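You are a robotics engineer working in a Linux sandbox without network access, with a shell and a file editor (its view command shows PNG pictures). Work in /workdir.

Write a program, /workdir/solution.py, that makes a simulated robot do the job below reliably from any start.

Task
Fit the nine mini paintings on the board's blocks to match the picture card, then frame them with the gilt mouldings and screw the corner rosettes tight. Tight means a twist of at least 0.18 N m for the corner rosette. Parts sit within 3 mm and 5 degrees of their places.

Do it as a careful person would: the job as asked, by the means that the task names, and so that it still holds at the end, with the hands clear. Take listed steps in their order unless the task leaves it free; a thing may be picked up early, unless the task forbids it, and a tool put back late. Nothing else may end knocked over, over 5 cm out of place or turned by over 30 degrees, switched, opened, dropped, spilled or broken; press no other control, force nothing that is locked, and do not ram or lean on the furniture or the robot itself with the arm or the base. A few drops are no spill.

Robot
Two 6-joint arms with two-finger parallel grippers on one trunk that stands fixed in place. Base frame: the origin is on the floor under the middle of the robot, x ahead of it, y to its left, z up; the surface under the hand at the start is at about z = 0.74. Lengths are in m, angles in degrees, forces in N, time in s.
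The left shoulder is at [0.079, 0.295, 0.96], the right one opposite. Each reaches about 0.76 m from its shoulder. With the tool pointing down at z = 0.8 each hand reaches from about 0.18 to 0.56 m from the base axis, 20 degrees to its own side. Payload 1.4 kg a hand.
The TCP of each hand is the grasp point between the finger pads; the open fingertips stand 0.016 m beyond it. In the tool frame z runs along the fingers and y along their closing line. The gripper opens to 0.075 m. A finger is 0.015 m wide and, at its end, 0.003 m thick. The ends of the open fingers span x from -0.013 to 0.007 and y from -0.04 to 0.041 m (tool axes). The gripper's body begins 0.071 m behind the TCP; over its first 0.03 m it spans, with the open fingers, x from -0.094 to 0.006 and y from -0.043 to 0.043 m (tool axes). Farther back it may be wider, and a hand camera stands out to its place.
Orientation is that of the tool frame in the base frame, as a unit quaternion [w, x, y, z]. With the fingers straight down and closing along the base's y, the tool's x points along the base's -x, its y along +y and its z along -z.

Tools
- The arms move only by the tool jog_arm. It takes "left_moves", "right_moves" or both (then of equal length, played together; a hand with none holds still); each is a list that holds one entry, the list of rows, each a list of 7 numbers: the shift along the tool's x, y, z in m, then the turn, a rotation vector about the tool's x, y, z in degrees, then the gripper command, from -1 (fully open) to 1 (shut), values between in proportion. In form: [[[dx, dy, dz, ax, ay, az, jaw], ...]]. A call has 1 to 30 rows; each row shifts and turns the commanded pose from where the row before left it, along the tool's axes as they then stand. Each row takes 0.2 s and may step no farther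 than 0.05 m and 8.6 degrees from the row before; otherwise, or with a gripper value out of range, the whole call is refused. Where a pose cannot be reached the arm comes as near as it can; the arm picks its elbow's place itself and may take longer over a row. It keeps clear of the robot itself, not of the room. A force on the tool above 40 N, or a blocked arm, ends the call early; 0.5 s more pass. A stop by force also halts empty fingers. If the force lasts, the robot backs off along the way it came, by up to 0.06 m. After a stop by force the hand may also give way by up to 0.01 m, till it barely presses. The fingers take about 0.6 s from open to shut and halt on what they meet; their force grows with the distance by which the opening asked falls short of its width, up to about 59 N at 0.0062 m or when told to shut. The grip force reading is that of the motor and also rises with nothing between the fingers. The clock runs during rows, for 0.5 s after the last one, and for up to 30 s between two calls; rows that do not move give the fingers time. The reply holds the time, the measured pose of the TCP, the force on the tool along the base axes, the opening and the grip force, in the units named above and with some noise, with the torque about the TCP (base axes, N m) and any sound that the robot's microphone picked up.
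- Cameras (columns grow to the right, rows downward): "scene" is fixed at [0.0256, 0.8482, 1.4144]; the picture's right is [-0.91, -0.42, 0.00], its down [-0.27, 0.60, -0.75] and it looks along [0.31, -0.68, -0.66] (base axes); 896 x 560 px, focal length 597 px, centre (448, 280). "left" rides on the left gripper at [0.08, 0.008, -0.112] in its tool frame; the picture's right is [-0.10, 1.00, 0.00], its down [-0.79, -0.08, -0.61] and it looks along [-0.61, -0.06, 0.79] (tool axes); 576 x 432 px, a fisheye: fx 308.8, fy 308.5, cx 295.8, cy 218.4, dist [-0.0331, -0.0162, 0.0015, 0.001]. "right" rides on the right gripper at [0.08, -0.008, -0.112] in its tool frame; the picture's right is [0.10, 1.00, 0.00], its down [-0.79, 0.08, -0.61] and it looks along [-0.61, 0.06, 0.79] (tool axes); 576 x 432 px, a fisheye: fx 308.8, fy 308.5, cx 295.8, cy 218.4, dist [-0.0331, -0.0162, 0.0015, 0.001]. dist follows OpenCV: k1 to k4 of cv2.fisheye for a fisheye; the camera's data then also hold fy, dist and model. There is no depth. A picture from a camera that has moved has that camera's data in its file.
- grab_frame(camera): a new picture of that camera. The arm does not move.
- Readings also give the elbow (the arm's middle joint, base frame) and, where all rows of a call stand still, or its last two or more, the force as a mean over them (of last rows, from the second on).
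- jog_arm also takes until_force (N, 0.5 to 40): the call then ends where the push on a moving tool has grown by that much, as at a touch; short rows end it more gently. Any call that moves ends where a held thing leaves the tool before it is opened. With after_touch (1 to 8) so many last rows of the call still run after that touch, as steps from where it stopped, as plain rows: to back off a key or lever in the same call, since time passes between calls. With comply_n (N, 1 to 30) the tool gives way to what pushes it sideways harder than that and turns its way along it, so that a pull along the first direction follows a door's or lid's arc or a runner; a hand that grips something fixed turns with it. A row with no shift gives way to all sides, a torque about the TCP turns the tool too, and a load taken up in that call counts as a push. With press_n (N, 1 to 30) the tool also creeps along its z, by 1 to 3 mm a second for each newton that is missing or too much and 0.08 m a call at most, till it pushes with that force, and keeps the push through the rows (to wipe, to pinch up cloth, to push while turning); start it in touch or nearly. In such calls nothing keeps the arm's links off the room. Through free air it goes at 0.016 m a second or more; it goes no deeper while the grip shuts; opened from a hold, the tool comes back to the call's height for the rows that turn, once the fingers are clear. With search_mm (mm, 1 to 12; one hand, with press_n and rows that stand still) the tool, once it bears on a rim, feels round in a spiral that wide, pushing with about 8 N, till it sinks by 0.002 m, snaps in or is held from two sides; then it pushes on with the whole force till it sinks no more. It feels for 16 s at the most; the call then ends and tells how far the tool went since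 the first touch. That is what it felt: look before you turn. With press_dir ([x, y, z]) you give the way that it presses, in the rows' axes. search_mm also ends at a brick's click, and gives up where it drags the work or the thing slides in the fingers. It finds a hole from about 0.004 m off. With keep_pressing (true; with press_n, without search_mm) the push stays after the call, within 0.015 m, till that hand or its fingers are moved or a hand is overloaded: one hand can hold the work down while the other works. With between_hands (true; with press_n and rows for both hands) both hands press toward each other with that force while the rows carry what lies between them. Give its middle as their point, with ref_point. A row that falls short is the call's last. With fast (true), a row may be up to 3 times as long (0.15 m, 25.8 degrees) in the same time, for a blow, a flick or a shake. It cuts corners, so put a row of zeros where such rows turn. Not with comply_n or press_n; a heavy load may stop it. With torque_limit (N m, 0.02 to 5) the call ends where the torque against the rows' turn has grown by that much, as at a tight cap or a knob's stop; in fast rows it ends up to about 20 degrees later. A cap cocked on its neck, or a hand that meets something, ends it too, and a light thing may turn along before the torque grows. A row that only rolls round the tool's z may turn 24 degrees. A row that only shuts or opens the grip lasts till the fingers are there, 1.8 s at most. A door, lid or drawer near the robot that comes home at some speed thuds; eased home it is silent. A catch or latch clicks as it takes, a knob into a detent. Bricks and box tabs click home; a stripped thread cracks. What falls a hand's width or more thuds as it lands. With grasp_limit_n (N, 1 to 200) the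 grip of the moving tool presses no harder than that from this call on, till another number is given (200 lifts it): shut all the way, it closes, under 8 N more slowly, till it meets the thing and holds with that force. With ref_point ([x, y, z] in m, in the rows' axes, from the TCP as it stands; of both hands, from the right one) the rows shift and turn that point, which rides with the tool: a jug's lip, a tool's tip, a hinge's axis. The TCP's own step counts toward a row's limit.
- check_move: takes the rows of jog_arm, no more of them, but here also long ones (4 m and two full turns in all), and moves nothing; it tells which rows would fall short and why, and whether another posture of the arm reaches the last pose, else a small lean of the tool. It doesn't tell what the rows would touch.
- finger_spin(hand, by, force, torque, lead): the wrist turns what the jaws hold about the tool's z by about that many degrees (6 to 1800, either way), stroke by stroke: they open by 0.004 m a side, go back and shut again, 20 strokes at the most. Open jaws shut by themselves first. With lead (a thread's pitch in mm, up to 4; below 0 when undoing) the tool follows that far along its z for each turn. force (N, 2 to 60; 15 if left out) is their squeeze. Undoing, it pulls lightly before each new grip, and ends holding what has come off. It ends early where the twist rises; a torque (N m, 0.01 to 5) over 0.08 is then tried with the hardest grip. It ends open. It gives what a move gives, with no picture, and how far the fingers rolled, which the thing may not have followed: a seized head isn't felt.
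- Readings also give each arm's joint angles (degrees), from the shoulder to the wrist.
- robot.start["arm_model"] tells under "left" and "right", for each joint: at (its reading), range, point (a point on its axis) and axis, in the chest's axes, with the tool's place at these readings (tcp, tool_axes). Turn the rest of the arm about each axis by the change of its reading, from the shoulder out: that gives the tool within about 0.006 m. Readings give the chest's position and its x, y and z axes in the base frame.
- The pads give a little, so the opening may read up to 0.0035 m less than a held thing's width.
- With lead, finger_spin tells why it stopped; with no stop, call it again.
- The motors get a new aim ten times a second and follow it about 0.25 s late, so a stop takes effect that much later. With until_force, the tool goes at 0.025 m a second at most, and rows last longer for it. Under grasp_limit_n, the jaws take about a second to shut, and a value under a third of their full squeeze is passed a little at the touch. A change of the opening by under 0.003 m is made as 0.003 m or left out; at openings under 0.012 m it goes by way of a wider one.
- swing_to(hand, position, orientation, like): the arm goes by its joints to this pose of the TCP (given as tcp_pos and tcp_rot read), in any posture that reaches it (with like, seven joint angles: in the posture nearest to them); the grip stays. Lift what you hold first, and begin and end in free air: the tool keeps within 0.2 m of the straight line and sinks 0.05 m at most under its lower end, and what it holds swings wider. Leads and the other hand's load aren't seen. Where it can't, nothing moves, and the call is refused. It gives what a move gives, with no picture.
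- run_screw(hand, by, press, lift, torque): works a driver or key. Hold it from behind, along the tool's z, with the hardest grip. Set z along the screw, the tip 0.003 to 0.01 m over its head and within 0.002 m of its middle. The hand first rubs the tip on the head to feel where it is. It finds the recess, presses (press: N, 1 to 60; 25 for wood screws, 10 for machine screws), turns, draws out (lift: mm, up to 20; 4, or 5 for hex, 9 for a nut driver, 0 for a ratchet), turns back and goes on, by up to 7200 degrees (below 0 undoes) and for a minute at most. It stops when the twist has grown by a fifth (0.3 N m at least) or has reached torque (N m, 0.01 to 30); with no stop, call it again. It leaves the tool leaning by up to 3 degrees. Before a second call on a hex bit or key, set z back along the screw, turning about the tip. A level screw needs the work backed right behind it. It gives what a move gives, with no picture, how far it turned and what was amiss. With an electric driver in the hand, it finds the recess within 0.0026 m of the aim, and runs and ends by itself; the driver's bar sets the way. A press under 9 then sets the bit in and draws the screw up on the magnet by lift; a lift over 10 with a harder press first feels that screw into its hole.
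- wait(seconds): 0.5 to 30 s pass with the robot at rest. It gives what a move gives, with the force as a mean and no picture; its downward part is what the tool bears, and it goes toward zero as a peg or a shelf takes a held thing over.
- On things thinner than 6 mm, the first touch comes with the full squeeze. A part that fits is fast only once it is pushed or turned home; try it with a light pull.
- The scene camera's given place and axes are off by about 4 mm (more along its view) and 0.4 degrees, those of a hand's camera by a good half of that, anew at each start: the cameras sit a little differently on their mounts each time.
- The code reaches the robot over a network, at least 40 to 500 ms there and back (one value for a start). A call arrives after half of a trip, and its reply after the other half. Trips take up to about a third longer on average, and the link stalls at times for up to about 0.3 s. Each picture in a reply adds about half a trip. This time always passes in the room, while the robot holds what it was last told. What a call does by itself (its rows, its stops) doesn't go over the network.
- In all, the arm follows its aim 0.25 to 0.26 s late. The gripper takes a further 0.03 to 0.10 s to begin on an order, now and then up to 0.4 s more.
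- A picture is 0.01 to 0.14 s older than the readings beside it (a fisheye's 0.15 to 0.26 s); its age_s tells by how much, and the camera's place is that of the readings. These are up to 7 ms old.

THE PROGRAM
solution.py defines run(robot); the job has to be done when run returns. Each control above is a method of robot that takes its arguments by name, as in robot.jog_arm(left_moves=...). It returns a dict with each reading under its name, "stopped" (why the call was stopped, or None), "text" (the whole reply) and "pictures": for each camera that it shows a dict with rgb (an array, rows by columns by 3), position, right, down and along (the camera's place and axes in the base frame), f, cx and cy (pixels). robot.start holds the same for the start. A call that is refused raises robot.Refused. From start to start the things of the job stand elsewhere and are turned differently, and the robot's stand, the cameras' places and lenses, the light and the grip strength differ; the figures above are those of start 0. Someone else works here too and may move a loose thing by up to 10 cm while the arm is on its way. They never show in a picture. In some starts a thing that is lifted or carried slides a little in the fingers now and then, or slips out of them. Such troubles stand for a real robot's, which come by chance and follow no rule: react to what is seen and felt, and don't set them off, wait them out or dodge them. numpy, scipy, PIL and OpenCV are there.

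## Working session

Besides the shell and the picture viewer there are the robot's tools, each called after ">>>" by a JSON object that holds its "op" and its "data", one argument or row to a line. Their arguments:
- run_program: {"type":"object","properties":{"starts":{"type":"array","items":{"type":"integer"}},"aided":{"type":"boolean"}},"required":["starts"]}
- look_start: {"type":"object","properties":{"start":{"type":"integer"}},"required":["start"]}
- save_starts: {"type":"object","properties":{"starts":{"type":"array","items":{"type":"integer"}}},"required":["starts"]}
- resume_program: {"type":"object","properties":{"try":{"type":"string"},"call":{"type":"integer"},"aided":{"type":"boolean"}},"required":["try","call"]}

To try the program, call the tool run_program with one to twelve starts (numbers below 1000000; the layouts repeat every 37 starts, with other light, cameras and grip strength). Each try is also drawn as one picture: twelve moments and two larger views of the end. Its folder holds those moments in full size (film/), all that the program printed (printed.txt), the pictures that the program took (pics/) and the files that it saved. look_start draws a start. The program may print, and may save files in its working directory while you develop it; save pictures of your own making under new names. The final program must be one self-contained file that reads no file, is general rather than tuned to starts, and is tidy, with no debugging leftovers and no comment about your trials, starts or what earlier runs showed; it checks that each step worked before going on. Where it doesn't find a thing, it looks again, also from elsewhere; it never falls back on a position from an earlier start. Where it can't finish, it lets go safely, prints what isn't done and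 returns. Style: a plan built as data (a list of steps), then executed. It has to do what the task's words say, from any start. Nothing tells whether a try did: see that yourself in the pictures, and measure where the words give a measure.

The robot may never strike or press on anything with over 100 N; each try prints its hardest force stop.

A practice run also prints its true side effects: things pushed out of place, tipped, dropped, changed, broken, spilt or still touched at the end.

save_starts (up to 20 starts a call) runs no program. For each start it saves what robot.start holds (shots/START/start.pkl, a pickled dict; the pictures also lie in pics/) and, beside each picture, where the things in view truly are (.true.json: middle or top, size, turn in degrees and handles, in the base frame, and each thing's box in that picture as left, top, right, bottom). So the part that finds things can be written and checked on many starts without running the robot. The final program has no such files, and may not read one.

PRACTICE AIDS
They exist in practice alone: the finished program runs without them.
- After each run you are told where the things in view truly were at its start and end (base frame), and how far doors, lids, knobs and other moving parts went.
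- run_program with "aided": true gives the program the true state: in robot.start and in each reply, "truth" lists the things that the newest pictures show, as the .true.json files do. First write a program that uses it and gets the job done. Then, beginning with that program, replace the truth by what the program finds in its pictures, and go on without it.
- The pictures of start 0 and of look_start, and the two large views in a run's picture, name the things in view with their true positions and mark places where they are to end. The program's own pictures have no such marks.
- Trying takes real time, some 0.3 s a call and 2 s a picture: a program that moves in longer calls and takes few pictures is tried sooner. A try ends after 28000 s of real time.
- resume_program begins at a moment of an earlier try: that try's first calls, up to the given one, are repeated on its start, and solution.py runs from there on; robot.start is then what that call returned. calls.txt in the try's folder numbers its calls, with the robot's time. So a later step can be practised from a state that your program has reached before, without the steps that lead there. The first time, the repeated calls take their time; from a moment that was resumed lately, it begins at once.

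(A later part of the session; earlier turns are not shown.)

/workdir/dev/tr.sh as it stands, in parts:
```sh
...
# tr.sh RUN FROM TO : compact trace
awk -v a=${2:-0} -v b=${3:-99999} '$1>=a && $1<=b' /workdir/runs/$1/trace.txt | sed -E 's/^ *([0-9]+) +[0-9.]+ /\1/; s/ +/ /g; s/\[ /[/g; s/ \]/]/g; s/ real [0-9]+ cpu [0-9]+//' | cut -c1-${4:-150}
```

>>> {"op": "run_program", "data": {
  "starts": [9,46,83,120,157,194,12,1,27],
  "aided": true
}}

```text
start 9: the program ran to its end; ended at 466 s after 329 calls; force stops 0; side effects: none; picture: runs/034_start9/film.png
truly, at the start (base frame, m): mounting board middle [0.449, -0.011, 0.757], turned -91.0 degrees; mini painting middle [0.576, 0.299, 0.746], turned -34.0 degrees; mini painting middle [0.382, 0.293, 0.746], turned 3.0 degrees; mini painting middle [0.438, 0.479, 0.746], turned -87.0 degrees; mini painting middle [0.661, 0.288, 0.746], turned 3.0 degrees; mini painting middle [0.481, 0.346, 0.746], turned -46.0 degrees; mini painting middle [0.647, 0.014, 0.746], turned 53.0 degrees; mini painting middle [0.65, 0.412, 0.746], turned 102.0 degrees; mini painting middle [0.527, 0.186, 0.746], turned 73.0 degrees; mini painting middle [0.614, 0.179, 0.746], turned -19.0 degrees; gilt moulding middle [0.503, -0.201, 0.747], turned 0.0 degrees; gilt moulding middle [0.468, -0.254, 0.747], turned 178.0 degrees; gilt moulding middle [0.515, -0.308, 0.747], turned 177.0 degrees; gilt moulding middle [0.469, -0.362, 0.747], turned 1.0 degrees; corner rosette middle [0.365, -0.459, 0.746], turned -125.0 degrees; corner rosette middle [0.469, -0.43, 0.746], turned 6.0 degrees
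truly, at the end (base frame, m): mounting board middle [0.405, 0.02, 0.757], turned -90.0 degrees; mini painting middle [0.576, 0.299, 0.746], turned -34.0 degrees; mini painting middle [0.382, 0.293, 0.746], turned 3.0 degrees; mini painting middle [0.438, 0.479, 0.746], turned -87.0 degrees; mini painting middle [0.661, 0.288, 0.746], turned 3.0 degrees; mini painting middle [0.481, 0.346, 0.746], turned -46.0 degrees; mini painting middle [0.647, 0.014, 0.746], turned 53.0 degrees; mini painting middle [0.65, 0.412, 0.746], turned 102.0 degrees; mini painting middle [0.527, 0.186, 0.746], turned 73.0 degrees; mini painting middle [0.614, 0.179, 0.746], turned -19.0 degrees; gilt moulding middle [0.404, -0.095, 0.759], turned 0.0 degrees; gilt moulding middle [0.29, 0.02, 0.759], turned -90.0 degrees; gilt moulding middle [0.406, 0.135, 0.759], turned 180.0 degrees; gilt moulding middle [0.52, 0.02, 0.759], turned 90.0 degrees; corner rosette middle [0.365, -0.459, 0.746], turned -125.0 degrees; corner rosette middle [0.349, -0.202, 0.746], turned 11.0 degrees
lay: stopped in row 6 (right hand): the held thing left the tool; the commanded pose is now the measured one
parts[0].kind, self.scene.board, place, FIRST_TURN))
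  File "solution.py", line 1655, in fetch
    self.lay_down(hop.arm, hop.target)
    ~~~~~~~~~~~~~^^^^^^^^^^^^^^^^^^^^^
  File "/workdir/dev/runner.py", line 32, in f
    try: r=o(*a,**k)
           ~^^^^^^^^
  File "solution.py", line 1564, in lay_down
    self.see_load(self.look_from(arm, shift(z=HOVER) @ spot @ inv(arm.load)))
                  ~~~~~~~~~~~~~~^^^^^^^^^^^^^^^^^^^^^^^^^^^^^^^^^^^^^^^^^^^^
  File "solution.py", line 1381, in look_from
    self.travel(arm, hand)
    ~~~~~~~~~~~^^^^^^^^^^^
  File "solution.py", line 1371, in travel
    arm.follow(self.room().way(arm, goal), rest=2)
    ~~~~~~~~~~^^^^^^^^^^^^^^^^^^^^^^^^^^^^^^^^^^^^
  File "solution.py", line 263, in follow
    raise Setback(stopped)
<run_path>.Setback: stopped in row 9 (right hand): the held thing left the tool; the commanded pose is now the measured one

start 46: the program ran to its end; ended at 676 s after 439 calls; force stops 0; side effects: none; picture: runs/034_start46/film.png
truly, at the start (base frame, m): mounting board middle [0.449, -0.011, 0.757], turned -91.0 degrees; mini painting middle [0.576, 0.299, 0.746], turned -34.0 degrees; mini painting middle [0.382, 0.293, 0.746], turned 3.0 degrees; mini painting middle [0.438, 0.479, 0.746], turned -87.0 degrees; mini painting middle [0.661, 0.288, 0.746], turned 3.0 degrees; mini painting middle [0.481, 0.346, 0.746], turned -46.0 degrees; mini painting middle [0.647, 0.014, 0.746], turned 53.0 degrees; mini painting middle [0.65, 0.412, 0.746], turned 102.0 degrees; mini painting middle [0.527, 0.186, 0.746], turned 73.0 degrees; mini painting middle [0.614, 0.179, 0.746], turned -19.0 degrees; gilt moulding middle [0.503, -0.201, 0.747], turned 0.0 degrees; gilt moulding middle [0.468, -0.254, 0.747], turned 178.0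 degrees; gilt moulding middle [0.515, -0.308, 0.747], turned 177.0 degrees; gilt moulding middle [0.469, -0.362, 0.747], turned 1.0 degrees; corner rosette middle [0.365, -0.459, 0.746], turned -125.0 degrees; corner rosette middle [0.469, -0.43, 0.746], turned 6.0 degrees
truly, at the end (base frame, m): mounting board middle [0.402, 0.018, 0.757], turned -88.0 degrees; mini painting middle [0.576, 0.299, 0.746], turned -34.0 degrees; mini painting middle [0.382, 0.293, 0.746], turned 3.0 degrees; mini painting middle [0.438, 0.479, 0.746], turned -87.0 degrees; mini painting middle [0.661, 0.288, 0.746], turned 3.0 degrees; mini painting middle [0.481, 0.346, 0.746], turned -46.0 degrees; mini painting middle [0.647, 0.014, 0.746], turned 53.0 degrees; mini painting middle [0.65, 0.412, 0.746], turned 102.0 degrees; mini painting middle [0.527, 0.186, 0.746], turned 73.0 degrees; mini painting middle [0.614, 0.179, 0.746], turned -19.0 degrees; gilt moulding middle [0.406, -0.099, 0.759], turned 2.0 degrees; gilt moulding middle [0.398, 0.134, 0.759], turned -178.0 degrees; gilt moulding middle [0.283, 0.014, 0.759], turned -87.0 degrees; gilt moulding middle [0.518, 0.021, 0.759], turned 91.0 degrees; corner rosette middle [0.365, -0.459, 0.746], turned -125.0 degrees; corner rosette middle [0.469, -0.43, 0.746], turned 6.0 degrees
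Traceback (most recent call last):
  File "/workdir/dev/runner.py", line 101, in run
    G['plain_run'](R)
    ~~~~~~~~~~~~~~^^^
  File "/workdir/dev/p_exp.py", line 44, in jolts
    arm.go(shift(z=5*MM)@arm.hand,job.hand_for(arm,hover),stride=4*MM);job.see_work(arm);after=gaps()
    ~~~~~~^^^^^^^^^^^^^^^^^^^^^^^^^^^^^^^^^^^^^^^^^^^^^^^^^^^^^^^^^^^^
  File "solution.py", line 285, in go
    self.follow(self.route(waypoints, stride), **options)
    ~~~~~~~~~~~^^^^^^^^^^^^^^^^^^^^^^^^^^^^^^^^^^^^^^^^^^
  File "solution.py", line 263, in follow
    raise Setback(stopped)
<run_path>.Setback: stopped in row 4 (left hand): the held thing left the tool; the commanded pose is now the measured one

start 83: the program ran to its end; ended at 820 s after 541 calls; force stops 0; side effects: nine rose0 is still touched; picture: runs/034_start83/film.png
truly, at the start (base frame, m): mounting board middle [0.449, -0.011, 0.757], turned -91.0 degrees; mini painting middle [0.576, 0.299, 0.746], turned -34.0 degrees; mini painting middle [0.382, 0.293, 0.746], turned 3.0 degrees; mini painting middle [0.438, 0.479, 0.746], turned -87.0 degrees; mini painting middle [0.661, 0.288, 0.746], turned 3.0 degrees; mini painting middle [0.481, 0.346, 0.746], turned -46.0 degrees; mini painting middle [0.647, 0.014, 0.746], turned 53.0 degrees; mini painting middle [0.65, 0.412, 0.746], turned 102.0 degrees; mini painting middle [0.527, 0.186, 0.746], turned 73.0 degrees; mini painting middle [0.614, 0.179, 0.746], turned -19.0 degrees; gilt moulding middle [0.503, -0.201, 0.747], turned 0.0 degrees; gilt moulding middle [0.468, -0.254, 0.747], turned 178.0 degrees; gilt moulding middle [0.515, -0.308, 0.747], turned 177.0 degrees; gilt moulding middle [0.469, -0.362, 0.747], turned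 1.0 degrees; corner rosette middle [0.365, -0.459, 0.746], turned -125.0 degrees; corner rosette middle [0.469, -0.43, 0.746], turned 6.0 degrees
truly, at the end (base frame, m): mounting board middle [0.409, 0.015, 0.757], turned -92.0 degrees; mini painting middle [0.576, 0.299, 0.746], turned -34.0 degrees; mini painting middle [0.382, 0.293, 0.746], turned 3.0 degrees; mini painting middle [0.438, 0.479, 0.746], turned -87.0 degrees; mini painting middle [0.661, 0.288, 0.746], turned 3.0 degrees; mini painting middle [0.481, 0.346, 0.746], turned -46.0 degrees; mini painting middle [0.647, 0.014, 0.746], turned 53.0 degrees; mini painting middle [0.65, 0.412, 0.746], turned 102.0 degrees; mini painting middle [0.527, 0.186, 0.746], turned 73.0 degrees; mini painting middle [0.614, 0.179, 0.746], turned -19.0 degrees; gilt moulding middle [0.405, -0.102, 0.759], turned -3.0 degrees; gilt moulding middle [0.566, -0.254, 0.747], turned 113.0 degrees; gilt moulding middle [0.292, 0.017, 0.759], turned -91.0 degrees; gilt moulding middle [0.524, 0.012, 0.759], turned 88.0 degrees; corner rosette middle [0.526, 0.127, 0.778], turned 49.0 degrees; corner rosette middle [0.469, -0.43, 0.746], turned 6.0 degrees
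lay: the moulding does not go between its studs
lay: the moulding does not go between its studs
Traceback (most recent call last):
  File "/workdir/dev/runner.py", line 101, in run
    G['plain_run'](R)
    ~~~~~~~~~~~~~~^^^
  File "/workdir/dev/p_exp.py", line 42, in jolts
    arm.go(job.hand_for(arm,shift(z=-4.5*MM)@pose),stride=(1 if v==3 else 3)*MM,rest=2,free=False)
    ~~~~~~^^^^^^^^^^^^^^^^^^^^^^^^^^^^^^^^^^^^^^^^^^^^^^^^^^^^^^^^^^^^^^^^^^^^^^^^^^^^^^^^^^^^^^^^
  File "solution.py", line 285, in go
    self.follow(self.route(waypoints, stride), **options)
    ~~~~~~~~~~~^^^^^^^^^^^^^^^^^^^^^^^^^^^^^^^^^^^^^^^^^^
  File "solution.py", line 263, in follow
    raise Setback(stopped)
<run_path>.Setback: stopped in row 5 (left hand): the held thing left the tool; the commanded pose is now the measured one

start 120: the program ran to its end; ended at 450 s after 254 calls; force stops 0; side effects: none; picture: runs/034_start120/film.png
truly, at the start (base frame, m): mounting board middle [0.449, -0.011, 0.757], turned -91.0 degrees; mini painting middle [0.576, 0.299, 0.746], turned -34.0 degrees; mini painting middle [0.382, 0.293, 0.746], turned 3.0 degrees; mini painting middle [0.438, 0.479, 0.746], turned -87.0 degrees; mini painting middle [0.661, 0.288, 0.746], turned 3.0 degrees; mini painting middle [0.481, 0.346, 0.746], turned -46.0 degrees; mini painting middle [0.647, 0.014, 0.746], turned 53.0 degrees; mini painting middle [0.65, 0.412, 0.746], turned 102.0 degrees; mini painting middle [0.527, 0.186, 0.746], turned 73.0 degrees; gilt moulding middle [0.503, -0.201, 0.747], turned 0.0 degrees; gilt moulding middle [0.468, -0.254, 0.747], turned 178.0 degrees; gilt moulding middle [0.515, -0.308, 0.747], turned 177.0 degrees; gilt moulding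 middle [0.469, -0.362, 0.747], turned 1.0 degrees; corner rosette middle [0.365, -0.459, 0.746], turned -125.0 degrees; corner rosette middle [0.469, -0.43, 0.746], turned 6.0 degrees; corner rosette middle [0.553, -0.464, 0.746], turned 38.0 degrees
truly, at the end (base frame, m): mounting board middle [0.407, 0.001, 0.757], turned -90.0 degrees; mini painting middle [0.576, 0.299, 0.746], turned -34.0 degrees; mini painting middle [0.382, 0.293, 0.746], turned 3.0 degrees; mini painting middle [0.438, 0.479, 0.746], turned -87.0 degrees; mini painting middle [0.661, 0.288, 0.746], turned 3.0 degrees; mini painting middle [0.481, 0.346, 0.746], turned -46.0 degrees; mini painting middle [0.647, 0.014, 0.746], turned 53.0 degrees; mini painting middle [0.65, 0.412, 0.746], turned 102.0 degrees; mini painting middle [0.527, 0.186, 0.746], turned 73.0 degrees; mini painting middle [0.614, 0.179, 0.746], turned -19.0 degrees; gilt moulding middle [0.406, -0.115, 0.759], turned 0.0 degrees; gilt moulding middle [0.293, 0.0, 0.759], turned -90.0 degrees; gilt moulding middle [0.409, 0.115, 0.759], turned 180.0 degrees; gilt moulding middle [0.523, 0.0, 0.759], turned 90.0 degrees; corner rosette middle [0.365, -0.459, 0.746], turned -125.0 degrees; corner rosette middle [0.449, -0.36, 0.746], turned 26.0 degrees
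parts[0].kind, self.scene.board, place, FIRST_TURN))
  File "solution.py", line 1655, in fetch
    self.lay_down(hop.arm, hop.target)
    ~~~~~~~~~~~~~^^^^^^^^^^^^^^^^^^^^^
  File "/workdir/dev/runner.py", line 32, in f
    try: r=o(*a,**k)
           ~^^^^^^^^
  File "solution.py", line 1564, in lay_down
    self.see_load(self.look_from(arm, shift(z=HOVER) @ spot @ inv(arm.load)))
                  ~~~~~~~~~~~~~~^^^^^^^^^^^^^^^^^^^^^^^^^^^^^^^^^^^^^^^^^^^^
  File "solution.py", line 1381, in look_from
    self.travel(arm, hand)
    ~~~~~~~~~~~^^^^^^^^^^^
  File "solution.py", line 1371, in travel
    arm.follow(self.room().way(arm, goal), rest=2)
    ~~~~~~~~~~^^^^^^^^^^^^^^^^^^^^^^^^^^^^^^^^^^^^
  File "solution.py", line 263, in follow
    raise Setback(stopped)
<run_path>.Setback: stopped in row 5 (right hand): the held thing left the tool; the commanded pose is now the measured one

start 157: the program ran to its end; ended at 965 s after 818 calls; force stops 0; side effects: none; picture: runs/034_start157/film.png
truly, at the start (base frame, m): mounting board middle [0.449, -0.011, 0.757], turned -91.0 degrees; mini painting middle [0.576, 0.299, 0.746], turned -34.0 degrees; mini painting middle [0.382, 0.293, 0.746], turned 3.0 degrees; mini painting middle [0.438, 0.479, 0.746], turned -87.0 degrees; mini painting middle [0.661, 0.288, 0.746], turned 3.0 degrees; mini painting middle [0.481, 0.346, 0.746], turned -46.0 degrees; mini painting middle [0.647, 0.014, 0.746], turned 53.0 degrees; mini painting middle [0.65, 0.412, 0.746], turned 102.0 degrees; mini painting middle [0.527, 0.186, 0.746], turned 73.0 degrees; mini painting middle [0.614, 0.179, 0.746], turned -19.0 degrees; gilt moulding middle [0.503, -0.201, 0.747], turned 0.0 degrees; gilt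 moulding middle [0.468, -0.254, 0.747], turned 178.0 degrees; gilt moulding middle [0.515, -0.308, 0.747], turned 177.0 degrees; gilt moulding middle [0.469, -0.362, 0.747], turned 1.0 degrees; corner rosette middle [0.365, -0.459, 0.746], turned -125.0 degrees; corner rosette middle [0.469, -0.43, 0.746], turned 6.0 degrees
truly, at the end (base frame, m): mounting board middle [0.362, 0.105, 0.765], turned -64.0 degrees; mini painting middle [0.576, 0.299, 0.746], turned -34.0 degrees; mini painting middle [0.382, 0.293, 0.746], turned 3.0 degrees; mini painting middle [0.438, 0.479, 0.746], turned -87.0 degrees; mini painting middle [0.661, 0.288, 0.746], turned 3.0 degrees; mini painting middle [0.481, 0.346, 0.746], turned -46.0 degrees; mini painting middle [0.647, 0.014, 0.746], turned 53.0 degrees; mini painting middle [0.65, 0.412, 0.746], turned 102.0 degrees; mini painting middle [0.533, 0.246, 0.746], turned 74.0 degrees; mini painting middle [0.614, 0.179, 0.746], turned -19.0 degrees; gilt moulding middle [0.414, -0.001, 0.761], turned 27.0 degrees; gilt moulding middle [0.251, 0.051, 0.765], turned -65.0 degrees; gilt moulding middle [0.396, 0.181, 0.747], turned -174.0 degrees; gilt moulding middle [0.468, 0.157, 0.77], turned 116.0 degrees; corner rosette middle [0.365, -0.459, 0.746], turned -125.0 degrees; corner rosette middle [0.329, 0.548, 0.746], turned -173.0 degrees
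nudge0: the board is not where it was
nudge3: the board is not where it was
ner.py", line 101, in run
    G['plain_run'](R)
    ~~~~~~~~~~~~~~^^^
  File "/workdir/dev/p_exp.py", line 39, in jolts
    job.travel(arm,job.hand_for(arm,shift(z=.02)@top));job.see_work(arm);arm.go(job.hand_for(arm,shift(z=5.5*MM)@top),stride=4*MM);job.see_work(arm);before=gaps()
                                                       ~~~~~~~~~~~~^^^^^
  File "/workdir/dev/runner.py", line 32, in f
    try: r=o(*a,**k)
           ~^^^^^^^^
  File "solution.py", line 1776, in see_work
    self.see_load(view)
    ~~~~~~~~~~~~~^^^^^^
  File "/workdir/dev/runner.py", line 53, in see_load
    r=osl(s,v);LL[:]=[fmt(v.arm.load)[[0,2]],'p%.1f'%(np.arctan2(v.arm.load[0,2],v.arm.load[2,2])/DEG),q().split()[1]] if r else ['-']
  File "solution.py", line 1539, in see_load
    if arm.gap < part.kind.width - 5 * MM:
                 ^^^^^^^^^
AttributeError: 'NoneType' object has no attribute 'kind'

start 194: the program ran to its end; ended at 428 s after 263 calls; force stops 0; side effects: none; picture: runs/034_start194/film.png
truly, at the start (base frame, m): mounting board middle [0.449, -0.011, 0.757], turned -91.0 degrees; mini painting middle [0.576, 0.299, 0.746], turned -34.0 degrees; mini painting middle [0.382, 0.293, 0.746], turned 3.0 degrees; mini painting middle [0.438, 0.479, 0.746], turned -87.0 degrees; mini painting middle [0.661, 0.288, 0.746], turned 3.0 degrees; mini painting middle [0.481, 0.346, 0.746], turned -46.0 degrees; mini painting middle [0.647, 0.014, 0.746], turned 53.0 degrees; mini painting middle [0.65, 0.412, 0.746], turned 102.0 degrees; mini painting middle [0.527, 0.186, 0.746], turned 73.0 degrees; mini painting middle [0.614, 0.179, 0.746], turned -19.0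 degrees; gilt moulding middle [0.503, -0.201, 0.747], turned 0.0 degrees; gilt moulding middle [0.468, -0.254, 0.747], turned 178.0 degrees; gilt moulding middle [0.515, -0.308, 0.747], turned 177.0 degrees; gilt moulding middle [0.469, -0.362, 0.747], turned 1.0 degrees; corner rosette middle [0.365, -0.459, 0.746], turned -125.0 degrees; corner rosette middle [0.469, -0.43, 0.746], turned 6.0 degrees
truly, at the end (base frame, m): mounting board middle [0.407, 0.021, 0.757], turned -90.0 degrees; mini painting middle [0.576, 0.299, 0.746], turned -34.0 degrees; mini painting middle [0.382, 0.293, 0.746], turned 3.0 degrees; mini painting middle [0.438, 0.479, 0.746], turned -87.0 degrees; mini painting middle [0.661, 0.288, 0.746], turned 3.0 degrees; mini painting middle [0.481, 0.346, 0.746], turned -46.0 degrees; mini painting middle [0.647, 0.014, 0.746], turned 53.0 degrees; mini painting middle [0.65, 0.412, 0.746], turned 102.0 degrees; mini painting middle [0.527, 0.186, 0.746], turned 73.0 degrees; mini painting middle [0.614, 0.179, 0.746], turned -19.0 degrees; gilt moulding middle [0.407, -0.094, 0.759], turned 0.0 degrees; gilt moulding middle [0.292, 0.022, 0.759], turned -90.0 degrees; gilt moulding middle [0.408, 0.135, 0.759], turned 180.0 degrees; gilt moulding middle [0.522, 0.02, 0.759], turned 90.0 degrees; corner rosette middle [0.446, -0.266, 0.746], turned -65.0 degrees; corner rosette middle [0.469, -0.43, 0.746], turned 6.0 degrees
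Traceback (most recent call last):
  File "/workdir/dev/runner.py", line 101, in run
    G['plain_run'](R)
    ~~~~~~~~~~~~~~^^^
  File "/workdir/dev/p_exp.py", line 24, in jolts
    arm,top=job.bring(S.loose(G['ROSETTE']),place);other=job.arms[arm is job.arms[0]]
            ~~~~~~~~~^^^^^^^^^^^^^^^^^^^^^^^^^^^^^
  File "solution.py", line 1769, in bring
    self.travel(hop.arm, raised(self.scene.board @ place, TABLE + 0.055) @ inv(hop.arm.load))
    ~~~~~~~~~~~^^^^^^^^^^^^^^^^^^^^^^^^^^^^^^^^^^^^^^^^^^^^^^^^^^^^^^^^^^^^^^^^^^^^^^^^^^^^^^
  File "solution.py", line 1371, in travel
    arm.follow(self.room().way(arm, goal), rest=2)
    ~~~~~~~~~~^^^^^^^^^^^^^^^^^^^^^^^^^^^^^^^^^^^^
  File "solution.py", line 263, in follow
    raise Setback(stopped)
<run_path>.Setback: stopped in row 7 (right hand): the held thing left the tool; the commanded pose is now the measured one

start 12: the program ran to its end; ended at 1213 s after 590 calls; force stops 0; side effects: none; picture: runs/034_start12/film.png
truly, at the start (base frame, m): mounting board middle [0.451, -0.028, 0.757], turned -92.0 degrees; mini painting middle [0.546, 0.158, 0.746], turned 93.0 degrees; mini painting middle [0.665, 0.203, 0.746], turned -158.0 degrees; mini painting middle [0.656, 0.048, 0.746], turned 124.0 degrees; mini painting middle [0.609, 0.29, 0.746], turned -121.0 degrees; mini painting middle [0.369, 0.402, 0.746], turned 50.0 degrees; mini painting middle [0.44, 0.169, 0.746], turned 1.0 degrees; mini painting middle [0.33, 0.218, 0.746], turned -43.0 degrees; mini painting middle [0.457, 0.405, 0.746], turned -89.0 degrees; mini painting middle [0.472, 0.293, 0.746], turned 12.0 degrees; gilt moulding middle [0.467, -0.264, 0.747], turned -7.0 degrees; gilt moulding middle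 [0.662, -0.258, 0.747], turned 90.0 degrees; gilt moulding middle [0.475, -0.35, 0.747], turned 173.0 degrees; gilt moulding middle [0.675, -0.529, 0.747], turned 86.0 degrees; corner rosette middle [0.375, -0.425, 0.746], turned -20.0 degrees; corner rosette middle [0.31, -0.342, 0.746], turned -157.0 degrees
truly, at the end (base frame, m): mounting board middle [0.451, -0.028, 0.757], turned -92.0 degrees; mini painting middle [0.546, 0.158, 0.746], turned 93.0 degrees; mini painting middle [0.665, 0.203, 0.746], turned -158.0 degrees; mini painting middle [0.656, 0.048, 0.746], turned 124.0 degrees; mini painting middle [0.609, 0.29, 0.746], turned -121.0 degrees; mini painting middle [0.343, 0.402, 0.746], turned -158.0 degrees; mini painting middle [0.44, 0.169, 0.746], turned 1.0 degrees; mini painting middle [0.33, 0.218, 0.746], turned -43.0 degrees; mini painting middle [0.475, 0.501, 0.746], turned -69.0 degrees; mini painting middle [0.472, 0.293, 0.746], turned 12.0 degrees; gilt moulding middle [0.467, -0.264, 0.747], turned -7.0 degrees; gilt moulding middle [0.662, -0.258, 0.747], turned 90.0 degrees; gilt moulding middle [0.475, -0.35, 0.747], turned 173.0 degrees; gilt moulding middle [0.675, -0.529, 0.747], turned 86.0 degrees; corner rosette middle [0.412, -0.463, 0.746], turned 17.0 degrees; corner rosette middle [0.336, -0.502, 0.746], turned 125.0 degrees
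turn: stopped in row 7 (right hand): the held thing left the tool; the commanded pose is now the measured one
turn: the painting is not where it was

start 1: the program ran to its end; ended at 1201 s after 620 calls; force stops 0; side effects: none; picture: runs/034_start1/film.png
truly, at the start (base frame, m): mounting board middle [0.345, 0.066, 0.757], turned -89.0 degrees; mini painting middle [0.526, 0.31, 0.746], turned -119.0 degrees; mini painting middle [0.25, 0.308, 0.746], turned 29.0 degrees; mini painting middle [0.553, 0.169, 0.746], turned -113.0 degrees; mini painting middle [0.604, 0.531, 0.746], turned -139.0 degrees; mini painting middle [0.25, 0.518, 0.746], turned -93.0 degrees; mini painting middle [0.568, 0.419, 0.746], turned -44.0 degrees; mini painting middle [0.372, 0.267, 0.746], turned 171.0 degrees; mini painting middle [0.541, 0.067, 0.746], turned -176.0 degrees; mini painting middle [0.339, 0.363, 0.746], turned 34.0 degrees; gilt moulding middle [0.38, -0.09, 0.747], turned 0.0 degrees; gilt moulding middle [0.42, -0.146, 0.747], turned 176.0 degrees; gilt moulding middle [0.331, -0.231, 0.747], turned -14.0 degrees; gilt moulding middle [0.361, -0.444, 0.747], turned 169.0 degrees; corner rosette middle [0.244, -0.364, 0.746], turned 175.0 degrees; corner rosette middle [0.216, -0.134, 0.746], turned -70.0 degrees
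truly, at the end (base frame, m): mounting board middle [0.345, 0.066, 0.757], turned -89.0 degrees; mini painting middle [0.25, 0.308, 0.746], turned 29.0 degrees; mini painting middle [0.553, 0.169, 0.746], turned -113.0 degrees; mini painting middle [0.604, 0.531, 0.746], turned -139.0 degrees; mini painting middle [0.25, 0.518, 0.746], turned -93.0 degrees; mini painting middle [0.568, 0.419, 0.746], turned -44.0 degrees; mini painting middle [0.372, 0.267, 0.746], turned 171.0 degrees; mini painting middle [0.541, 0.067, 0.746], turned -176.0 degrees; mini painting middle [0.342, 0.399, 0.746], turned -165.0 degrees; gilt moulding middle [0.38, -0.09, 0.747], turned 0.0 degrees; gilt moulding middle [0.42, -0.146, 0.747], turned 176.0 degrees; gilt moulding middle [0.331, -0.231, 0.747], turned -14.0 degrees; gilt moulding middle [0.361, -0.444, 0.747], turned 169.0 degrees; corner rosette middle [0.244, -0.364, 0.746], turned 175.0 degrees; corner rosette middle [0.216, -0.134, 0.746], turned -70.0 degrees; corner rosette middle [0.435, -0.341, 0.746], turned 177.0 degrees
stand: the painting is not where it was

start 27: the program ran to its end; ended at 1347 s after 700 calls; force stops 0; side effects: none; picture: runs/034_start27/film.png
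truly, at the start (base frame, m): mounting board middle [0.563, 0.078, 0.757], turned -96.0 degrees; mini painting middle [0.652, 0.366, 0.746], turned -34.0 degrees; mini painting middle [0.338, 0.08, 0.746], turned 155.0 degrees; mini painting middle [0.441, 0.479, 0.746], turned -124.0 degrees; mini painting middle [0.539, 0.546, 0.746], turned -84.0 degrees; mini painting middle [0.345, 0.47, 0.746], turned 33.0 degrees; mini painting middle [0.557, 0.456, 0.746], turned -113.0 degrees; mini painting middle [0.621, 0.264, 0.746], turned 99.0 degrees; mini painting middle [0.408, 0.27, 0.746], turned -118.0 degrees; mini painting middle [0.502, 0.323, 0.746], turned -16.0 degrees; gilt moulding middle [0.493, -0.119, 0.747], turned 6.0 degrees; gilt moulding middle [0.487, -0.2, 0.747], turned -174.0 degrees; gilt moulding middle [0.447, -0.258, 0.747], turned 179.0 degrees; gilt moulding middle [0.49, -0.335, 0.747], turned -3.0 degrees; corner rosette middle [0.362, -0.415, 0.746], turned 169.0 degrees; corner rosette middle [0.519, -0.416, 0.746], turned 79.0 degrees
truly, at the end (base frame, m): mounting board middle [0.564, 0.08, 0.757], turned -97.0 degrees; mini painting middle [0.652, 0.366, 0.746], turned -34.0 degrees; mini painting middle [0.338, 0.08, 0.746], turned 155.0 degrees; mini painting middle [0.441, 0.479, 0.746], turned -124.0 degrees; mini painting middle [0.539, 0.546, 0.746], turned -84.0 degrees; mini painting middle [0.345, 0.47, 0.746], turned 33.0 degrees; mini painting middle [0.557, 0.456, 0.746], turned -113.0 degrees; mini painting middle [0.621, 0.264, 0.746], turned 99.0 degrees; mini painting middle [0.308, 0.257, 0.746], turned -147.0 degrees; mini painting middle [0.431, 0.296, 0.746], turned -58.0 degrees; gilt moulding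 middle [0.493, -0.119, 0.747], turned 6.0 degrees; gilt moulding middle [0.487, -0.2, 0.747], turned -174.0 degrees; gilt moulding middle [0.447, -0.258, 0.747], turned 179.0 degrees; gilt moulding middle [0.491, -0.336, 0.747], turned -3.0 degrees; corner rosette middle [0.442, -0.369, 0.746], turned 154.0 degrees; corner rosette middle [0.519, -0.416, 0.746], turned 79.0 degrees
turn: the rosette is not where it was
turn: stopped in row 6 (right hand): the held thing left the tool; the commanded pose is now the measured one
turn: the fingers met something
turn: left hand out of reach, approached as far as the arm can
find: left hand out of reach, approached as far as the arm can
```

```bash
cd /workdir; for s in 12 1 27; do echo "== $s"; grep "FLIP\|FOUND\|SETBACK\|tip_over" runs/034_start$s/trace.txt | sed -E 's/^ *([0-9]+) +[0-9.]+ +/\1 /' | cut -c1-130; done
```

```text
== 12
89 tip_over (0.365 0.424 0.743 h-88 t0)
94 FLIP painting  False -> True [('pai', 180)]
115 tip_over (0.390 -0.418 0.743 h120 t0)
120 FLIP rosette  False -> True [('pai', 180), ('r r', 180)]
141 FLIP painting  True -> False [('r r', 180)]
157 SETBACK Setback('stopped in row 7 (right hand): the held thing left the tool; the commanded pose is now the measured one')
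163 FLIP rosette  True -> None [('r r', 180)]
165 FOUND rosette True True
186 FLIP painting stand False -> False [('r r', 180)]
209 tip_over (0.431 -0.426 0.743 h-117 t0)
214 FLIP rosette  True -> False []
236 tip_over (0.491 0.387 0.743 h106 t0)
242 FLIP painting  False -> True []
263 FLIP rosette  False -> True []
288 FLIP painting  True -> True [('pai', 90), ('r r', 180)]
309 FLIP rosette stand True -> True []
312 SETBACK Setback('the painting is not where it was')
318 FLIP painting  True -> None []
367 tip_over (0.493 0.453 0.740 h-76 t0)
373 FOUND painting True True
394 FLIP rosette  True -> True [('pai', 180), ('r r', 180)]
416 tip_over (0.496 0.422 0.743 h105 t0)
422 FLIP painting  True -> False [('r r', 180)]
441 tip_over (0.364 -0.402 0.743 h-122 t0)
446 FLIP rosette  True -> None [('r r', 90)]
493 tip_over (0.369 -0.429 0.740 h-106 t0)
499 FOUND rosette True False
520 FLIP painting stand False -> False []
544 FLIP rosette  False -> True [('r r', 180)]
566 tip_over (0.394 0.424 0.743 h-159 t0)
571 FLIP painting  False -> None [('pai', 180), ('r r', 180)]
573 FOUND painting True True
590 FLIP rosette  True -> True [('pai', 180), ('r r', 180)]
== 1
87 tip_over (0.337 0.379 0.743 h-81 t0)
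92 FLIP painting  False -> None []
98 FOUND painting True True
118 tip_over (0.344 -0.338 0.743 h136 t0)
123 FLIP rosette  False -> True []
144 FLIP painting  True -> True [('pai', 180)]
163 FLIP rosette  True -> True [('pai', 180)]
166 SETBACK Setback('the painting is not where it was')
172 FLIP painting stand True -> None [('pai', 180)]
176 FOUND painting True True
199 FLIP rosette  True -> True [('pai', 180)]
221 tip_over (0.442 0.366 0.743 h-109 t0)
226 FLIP painting  True -> False []
245 FLIP rosette  True -> True []
266 FLIP painting  False -> True []
289 FLIP rosette stand True -> True []
313 tip_over (0.390 0.376 0.743 h126 t0)
318 FLIP painting  True -> False []
338 FLIP rosette  True -> True []
360 tip_over (0.381 0.432 0.743 h-157 t0)
365 FLIP painting  False -> None [('pai', 180)]
367 FOUND painting True True
391 FLIP rosette  True -> True [('pai', 180)]
413 FLIP painting stand True -> True [('pai', 180)]
437 FLIP rosette  True -> True [('pai', 180)]
458 tip_over (0.391 0.407 0.743 h-151 t0)
463 FLIP painting  True -> True [('pai', 180)]
487 FLIP rosette  True -> True [('pai', 180)]
512 tip_over (0.404 0.393 0.743 h136 t0)
517 FLIP painting  True -> False []
541 FLIP rosette stand True -> True []
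562 tip_over (0.384 0.429 0.743 h177 t0)
567 FLIP painting  False -> True [('pai', 180)]
594 FLIP rosette  True -> True [('pai', 180)]
615 tip_over (0.329 0.445 0.743 h-76 t0)
620 FLIP painting  True -> False []
== 27
96 tip_over (0.400 0.278 0.743 h166 t0)
101 FLIP painting  False -> True [('pai', 180)]
104 SETBACK Setback('the rosette is not where it was')
110 FLIP rosette  False -> None [('pai', 180)]
112 FOUND rosette True False
136 FLIP painting  True -> False []
150 SETBACK Setback('stopped in row 6 (right hand): the held thing left the tool; the commanded pose is now the measured one')
156 FLIP rosette  False -> None []
158 FOUND rosette True False
175 FLIP painting stand False -> False []
199 FLIP rosette  False -> True []
221 tip_over (0.451 0.323 0.743 h-94 t0)
226 FLIP painting  False -> True []
236 SETBACK Setback('the fingers met something')
242 FLIP rosette  True -> True []
263 tip_over (0.449 0.282 0.743 h120 t0)
268 FLIP painting  True -> False []
292 FLIP rosette stand True -> True [('r r', 180)]
314 tip_over (0.446 0.329 0.743 h136 t0)
319 FLIP painting  False -> True [('pai', 180), ('r r', 180)]
346 FLIP rosette  True -> True []
365 tip_over (0.413 0.385 0.743 h-108 t0)
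370 FLIP painting  True -> False []
393 tip_over (0.415 -0.421 0.743 h79 t0)
398 FLIP rosette  True -> False []
416 FLIP painting stand False -> False []
436 tip_over (0.312 -0.398 0.743 h130 t0)
441 FLIP rosette  False -> True []
460 FLIP painting  False -> True []
482 tip_over (0.298 -0.398 0.743 h86 t0)
487 FLIP rosette  True -> False []
509 FLIP painting  True -> False []
532 FLIP rosette stand False -> None []
534 FOUND rosette True True
555 FLIP painting  False -> True []
577 tip_over (0.313 -0.411 0.743 h96 t0)
582 FLIP rosette  True -> False []
602 SETBACK Setback('left hand out of reach, approached as far as the arm can')
608 FLIP painting  True -> None [('pai', 90)]
610 SETBACK Setback('left hand out of reach, approached as far as the arm can')
616 FOUND painting False True
639 tip_over (0.333 -0.410 0.743 h-166 t0)
644 FLIP rosette  False -> True [('pai', 90)]
694 tip_over (0.325 0.265 0.740 h-153 t0)
700 FOUND painting True False
```

```bash
cd /workdir; for s in 46 83 157; do echo "== $s"; grep "PECK\|SETBACK\|grip \|== nudge" runs/034_start$s/trace.txt | sed -E 's/^ *([0-9]+) +[0-9.]+ +/\1 /; s/PECK v. //; s/ +/ /g; s/-0\.( |\])/0\1/g; s/\.( |\])/\1/g; s/\[ /[/g; s/ \]/]/g; s/ (down|up) \[0 0 0 0\]//g; s/ real.*//' | cut -c1-120 | head -60; done
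```

```text
== 46
325 grip 0.0303 18.6
331 z -1.5 at [1.4 0.8] gaps [-0.7 0.3 0.3 0.3] down [0 0 6 2]
332 ===== nudge2
349 z 0.0 at [0.7 -1.6] gaps [-0.7 0.3 -0.7 2.3]
355 z -0.0 at [1.5 0.8] gaps [-0.7 0.3 -0.7 2.3] down [1 0 1 -1]
360 z 1.0 at [2.1 0.4] gaps [0.3 0.3 0.3 1.3]
365 z -1.4 at [1.4 0.7] gaps [0.3 0.3 0.3 1.3] down [-1 0 0 2]
366 ===== nudge3
383 z -1.6 at [1.5 0.5] gaps [-0.7 0.3 0.3 0.3] down [1 0 0 -1] up [0 1 0 0]
389 z 0.3 at [2.3 0.8] gaps [0.3 1.3 0.3 -0.7] down [-1 0 2 8]
390 ===== nudge3
406 z -1.3 at [1.5 0.8] gaps [-0.7 1.3 2.3 0.3] down [1 0 -1 7] up [0 2 0 0]
407 ===== nudge1
414 ===== nudge3
429 z -0.8 at [1 0.5] gaps [0.3 0.3 1.3 0.3] down [0 -1 0 1] up [1 1 1 -1]
435 z 0.6 at [0.6 1.1] gaps [1.3 0.3 2.3 0.3] down [0 -1 0 0]
== 83
229 SETBACK Setback('the moulding does not go between its studs')
382 SETBACK Setback('the moulding does not go between its studs')
446 grip 0.0311 10.1
452 z -1.4 at [1.3 0.5] gaps [1.3 nan 157.3 0.3] down [0 nan 0 0] up [-1 nan 1 0]
457 z 1.9 at [1.8 -0.9] gaps [0.3 nan 158.3 0.3] down [0 nan 0 0] up [0 nan 0 0]
463 z -2.1 at [1.1 0.4] gaps [0.3 nan 158.3 0.3] down [0 nan -1 0] up [0 nan 1 0]
468 z -1.2 at [4.1 2.4] gaps [0.3 nan 158.3 0.3] down [0 nan -1 0] up [0 nan 0 0]
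472 z -0.2 at [0 -1.3] gaps [0.3 nan 157.3 0.3] down [0 nan 0 0] up [0 nan -1 1]
478 z 0.5 at [3 -0.3] gaps [0.3 nan 156.3 1.3] down [0 nan 0 0] up [0 nan 0 0]
482 z -0.5 at [0.3 0.7] gaps [0.3 nan 156.3 1.3] down [0 nan 0 0] up [0 nan 0 0]
486 z 0.2 at [2.8 0.5] gaps [0.3 nan 156.3 1.3] down [0 nan 0 0] up [0 nan 0 0]
491 z 0.1 at [0 0.3] gaps [0.3 nan 156.3 1.3] down [0 nan 0 0] up [0 nan 0 0]
497 z -0.3 at [1 -1.7] gaps [0.3 nan 156.3 1.3] down [0 nan 0 0] up [0 nan 0 0]
503 z -0.1 at [2.6 -0.9] gaps [0.3 nan 156.3 1.3] down [0 nan 0 0] up [0 nan 0 0]
509 z -1.2 at [0.2 0.5] gaps [0.3 nan 156.3 1.3] down [1 nan -3.8 0] up [0 nan 3.8 0]
515 z 0.4 at [-1.3 -1.3] gaps [1.3 nan 156.3 1.3] down [0 nan 0 0] up [0 nan -1 1]
520 z 0.6 at [2.6 -1.2] gaps [1.3 nan 155.3 2.3] down [0 nan 0 0] up [0 nan 0 0]
526 z 0.3 at [-0.5 0.7] gaps [1.3 nan 155.3 2.3] down [0 nan -2.8 0] up [0 nan 0 0]
532 z 2.0 at [0.4 0.8] gaps [1.3 nan 152.5 2.3] down [0 nan 0 -1] up [0 nan 0 0]
538 z 1.5 at [1.3 0] gaps [1.3 nan 152.5 1.3] down [0 nan 0 0] up [0 nan 0 0]
== 157
296 z -1.4 at [1 0.5] gaps [0.3 0.3 0.3 0.3] down [0 0 -1 0]
302 z -1.4 at [0.8 0.5] gaps [0.3 0.3 -0.7 0.3] down [0 0 2 1] up [1 0 0 -1]
308 z 1.4 at [0.7 -0.1] gaps [1.3 0.3 1.3 0.3]
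312 z -0.5 at [0.7 0.4] gaps [1.3 0.3 1.3 0.3]
316 z -0.6 at [1 0.1] gaps [1.3 0.3 1.3 0.3] down [0 -1 1 4]
320 z 1.5 at [3.2 -1.1] gaps [1.3 -0.7 2.3 4.3]
326 z -1.5 at [1.2 0.5] gaps [1.3 -0.7 2.3 4.3] down [0 0 0 -1] up [0 0 0 1]
332 z -1.4 at [0.9 0.4] gaps [1.3 -0.7 2.3 4.3] down [3 2 0 -1]
337 z -0.2 at [1.2 0.3] gaps [4.3 1.3 2.3 3.3] down [0 0 1 -1]
343 z -1.4 at [1.2 0.4] gaps [4.3 1.3 3.3 2.3] up [0 0 -1 1]
347 z -1.5 at [1 0.4] gaps [4.3 1.3 2.3 3.3] down [0 0 1 0]
353 z -1.5 at [1.1 0.3] gaps [4.3 1.3 3.3 3.3] up [1 0 -1 -1]
354 ===== nudge0
372 z -1.4 at [0.9 0.5] gaps [0.3 1.3 2.3 2.3] down [1 0 2 1]
378 z 1.5 at [0.9 -0.6] gaps [1.3 1.3 4.3 3.3]
383 z -0.7 at [1.7 0.4] gaps [1.3 1.3 4.3 3.3] down [0 0 0 -1]
389 z -1.6 at [1.1 0.5] gaps [1.3 1.3 4.3 2.3] down [1 1 -1 -1] up [-1 -1 1 0]
394 z -0.1 at [-1.5 0.3] gaps [1.3 1.3 4.3 1.3]
400 z -1.8 at [1.3 0.5] gaps [1.3 1.3 4.3 1.3] down [1 0 0 0]
405 z 2.9 at [1.4 -1.9] gaps [2.3 1.3 4.3 1.3]
410 z -1.7 at [1.2 0.5] gaps [2.3 1.3 4.3 1.3] down [0 0 0 2]
416 z -0.2 at [1.2 0.7] gaps [2.3 1.3 4.3 3.3] down [-1 1 0 0]
421 z 0.0 at [1.3 0.6] gaps [1.3 2.3 4.3 3.3] down [0 1 -1 0]
427 z 2.2 at [3.3 0.3] gaps [1.3 3.3 3.3 3.3]
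431 z 1.0 at [3.2 0.5] gaps [1.3 3.3 3.3 3.3]
435 z 1.5 at [2.1 -0.4] gaps [1.3 3.3 3.3 3.3]
440 z -0.4 at [0.7 0.7] gaps [1.3 3.3 3.3 3.3] down [0 -1 1 0]
446 z 0.5 at [2.3 -0.8] gaps [1.3 2.3 4.3 3.3] up [1 -1 0 -1]
451 z -0.8 at [1.3 0.1] gaps [2.3 1.3 4.3 2.3] down [0 1 1 2]
452 ===== nudge2
469 z -2.0 at [1.6 0.2] gaps [2.3 2.3 1.3 4.3]
475 z 2.0 at [2 0.3] gaps [2.3 2.3 1.3 4.3]
481 z -0.3 at [1.4 -1.9] gaps [2.3 2.3 1.3 4.3]
486 z -0.3 at [1.4 0.1] gaps [2.3 2.3 1.3 4.3] down [-1 -1 1 0]
492 z -1.9 at [1.3 0.4] gaps [1.3 1.3 2.3 4.3] down [1 0 0 -1]
498 z 1.2 at [3.8 1] gaps [2.3 1.3 2.3 3.3]
504 z -0.0 at [1.7 0.4] gaps [2.3 1.3 2.3 3.3] down [-1 0 0 0]
510 z -0.9 at [1.2 0.1] gaps [1.3 1.3 2.3 3.3] down [-0.1 0 1 1]
515 z -1.7 at [1.3 0.3] gaps [1.3 1.3 3.3 4.3] down [0 1 -1 0]
520 z -0.5 at [-1.1 0] gaps [1.3 2.3 2.3 4.3]
526 z 0.7 at [4.1 -0.7] gaps [1.3 2.3 2.3 4.3]
530 z 0.2 at [2.8 -0.7] gaps [1.3 2.3 2.3 4.3]
534 z 1.4 at [2.3 1.3] gaps [1.3 2.3 2.3 4.3]
538 z 0.2 at [2.3 0] gaps [1.3 2.3 2.3 4.3] up [0 0 0 -1]
544 z -0.3 at [1.3 0.1] gaps [1.3 2.3 2.3 3.3]
549 z 2.4 at [2.9 0.3] gaps [1.3 2.3 2.3 3.3]
555 z -0.1 at [3.2 -0.7] gaps [1.3 2.3 2.3 3.3] up [2 -1 1 0]
560 z -0.6 at [-3.4 -1.2] gaps [3.3 1.3 3.3 3.3]
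566 z -1.8 at [1.4 0.6] gaps [3.3 1.3 3.3 3.3] down [0 1 0 0]
571 z 0.1 at [-5.3 -1.3] gaps [3.3 2.3 3.3 3.3]
577 z -0.4 at [0.9 0.4] gaps [3.3 2.3 3.3 3.3] up [-1 -1 0 0]
583 z 0.6 at [2.9 -0.3] gaps [2.3 1.3 3.3 3.3]
589 z 0.0 at [1.1 0.3] gaps [2.3 1.3 3.3 3.3] down [1 1 -1 0]
594 z 2.0 at [3.2 -0.7] gaps [3.3 2.3 2.3 3.3]
600 z 0.2 at [2.3 -1.2] gaps [3.3 2.3 2.3 3.3]
606 z -0.2 at [-3.3 -1.5] gaps [3.3 2.3 2.3 3.3]
612 z -1.8 at [1.4 0.6] gaps [3.3 2.3 2.3 3.3] down [-2 0 1 1] up [1 0 0 -1]
618 z 2.2 at [3.7 -0.5] gaps [2.3 2.3 3.3 3.3] down [0 0 0 1]
624 z -1.7 at [1.2 0.5] gaps [2.3 2.3 3.3 4.3] down [0 0 0 -1]
630 z -0.3 at [-3.3 -0.8] gaps [2.3 2.3 3.3 3.4]
```

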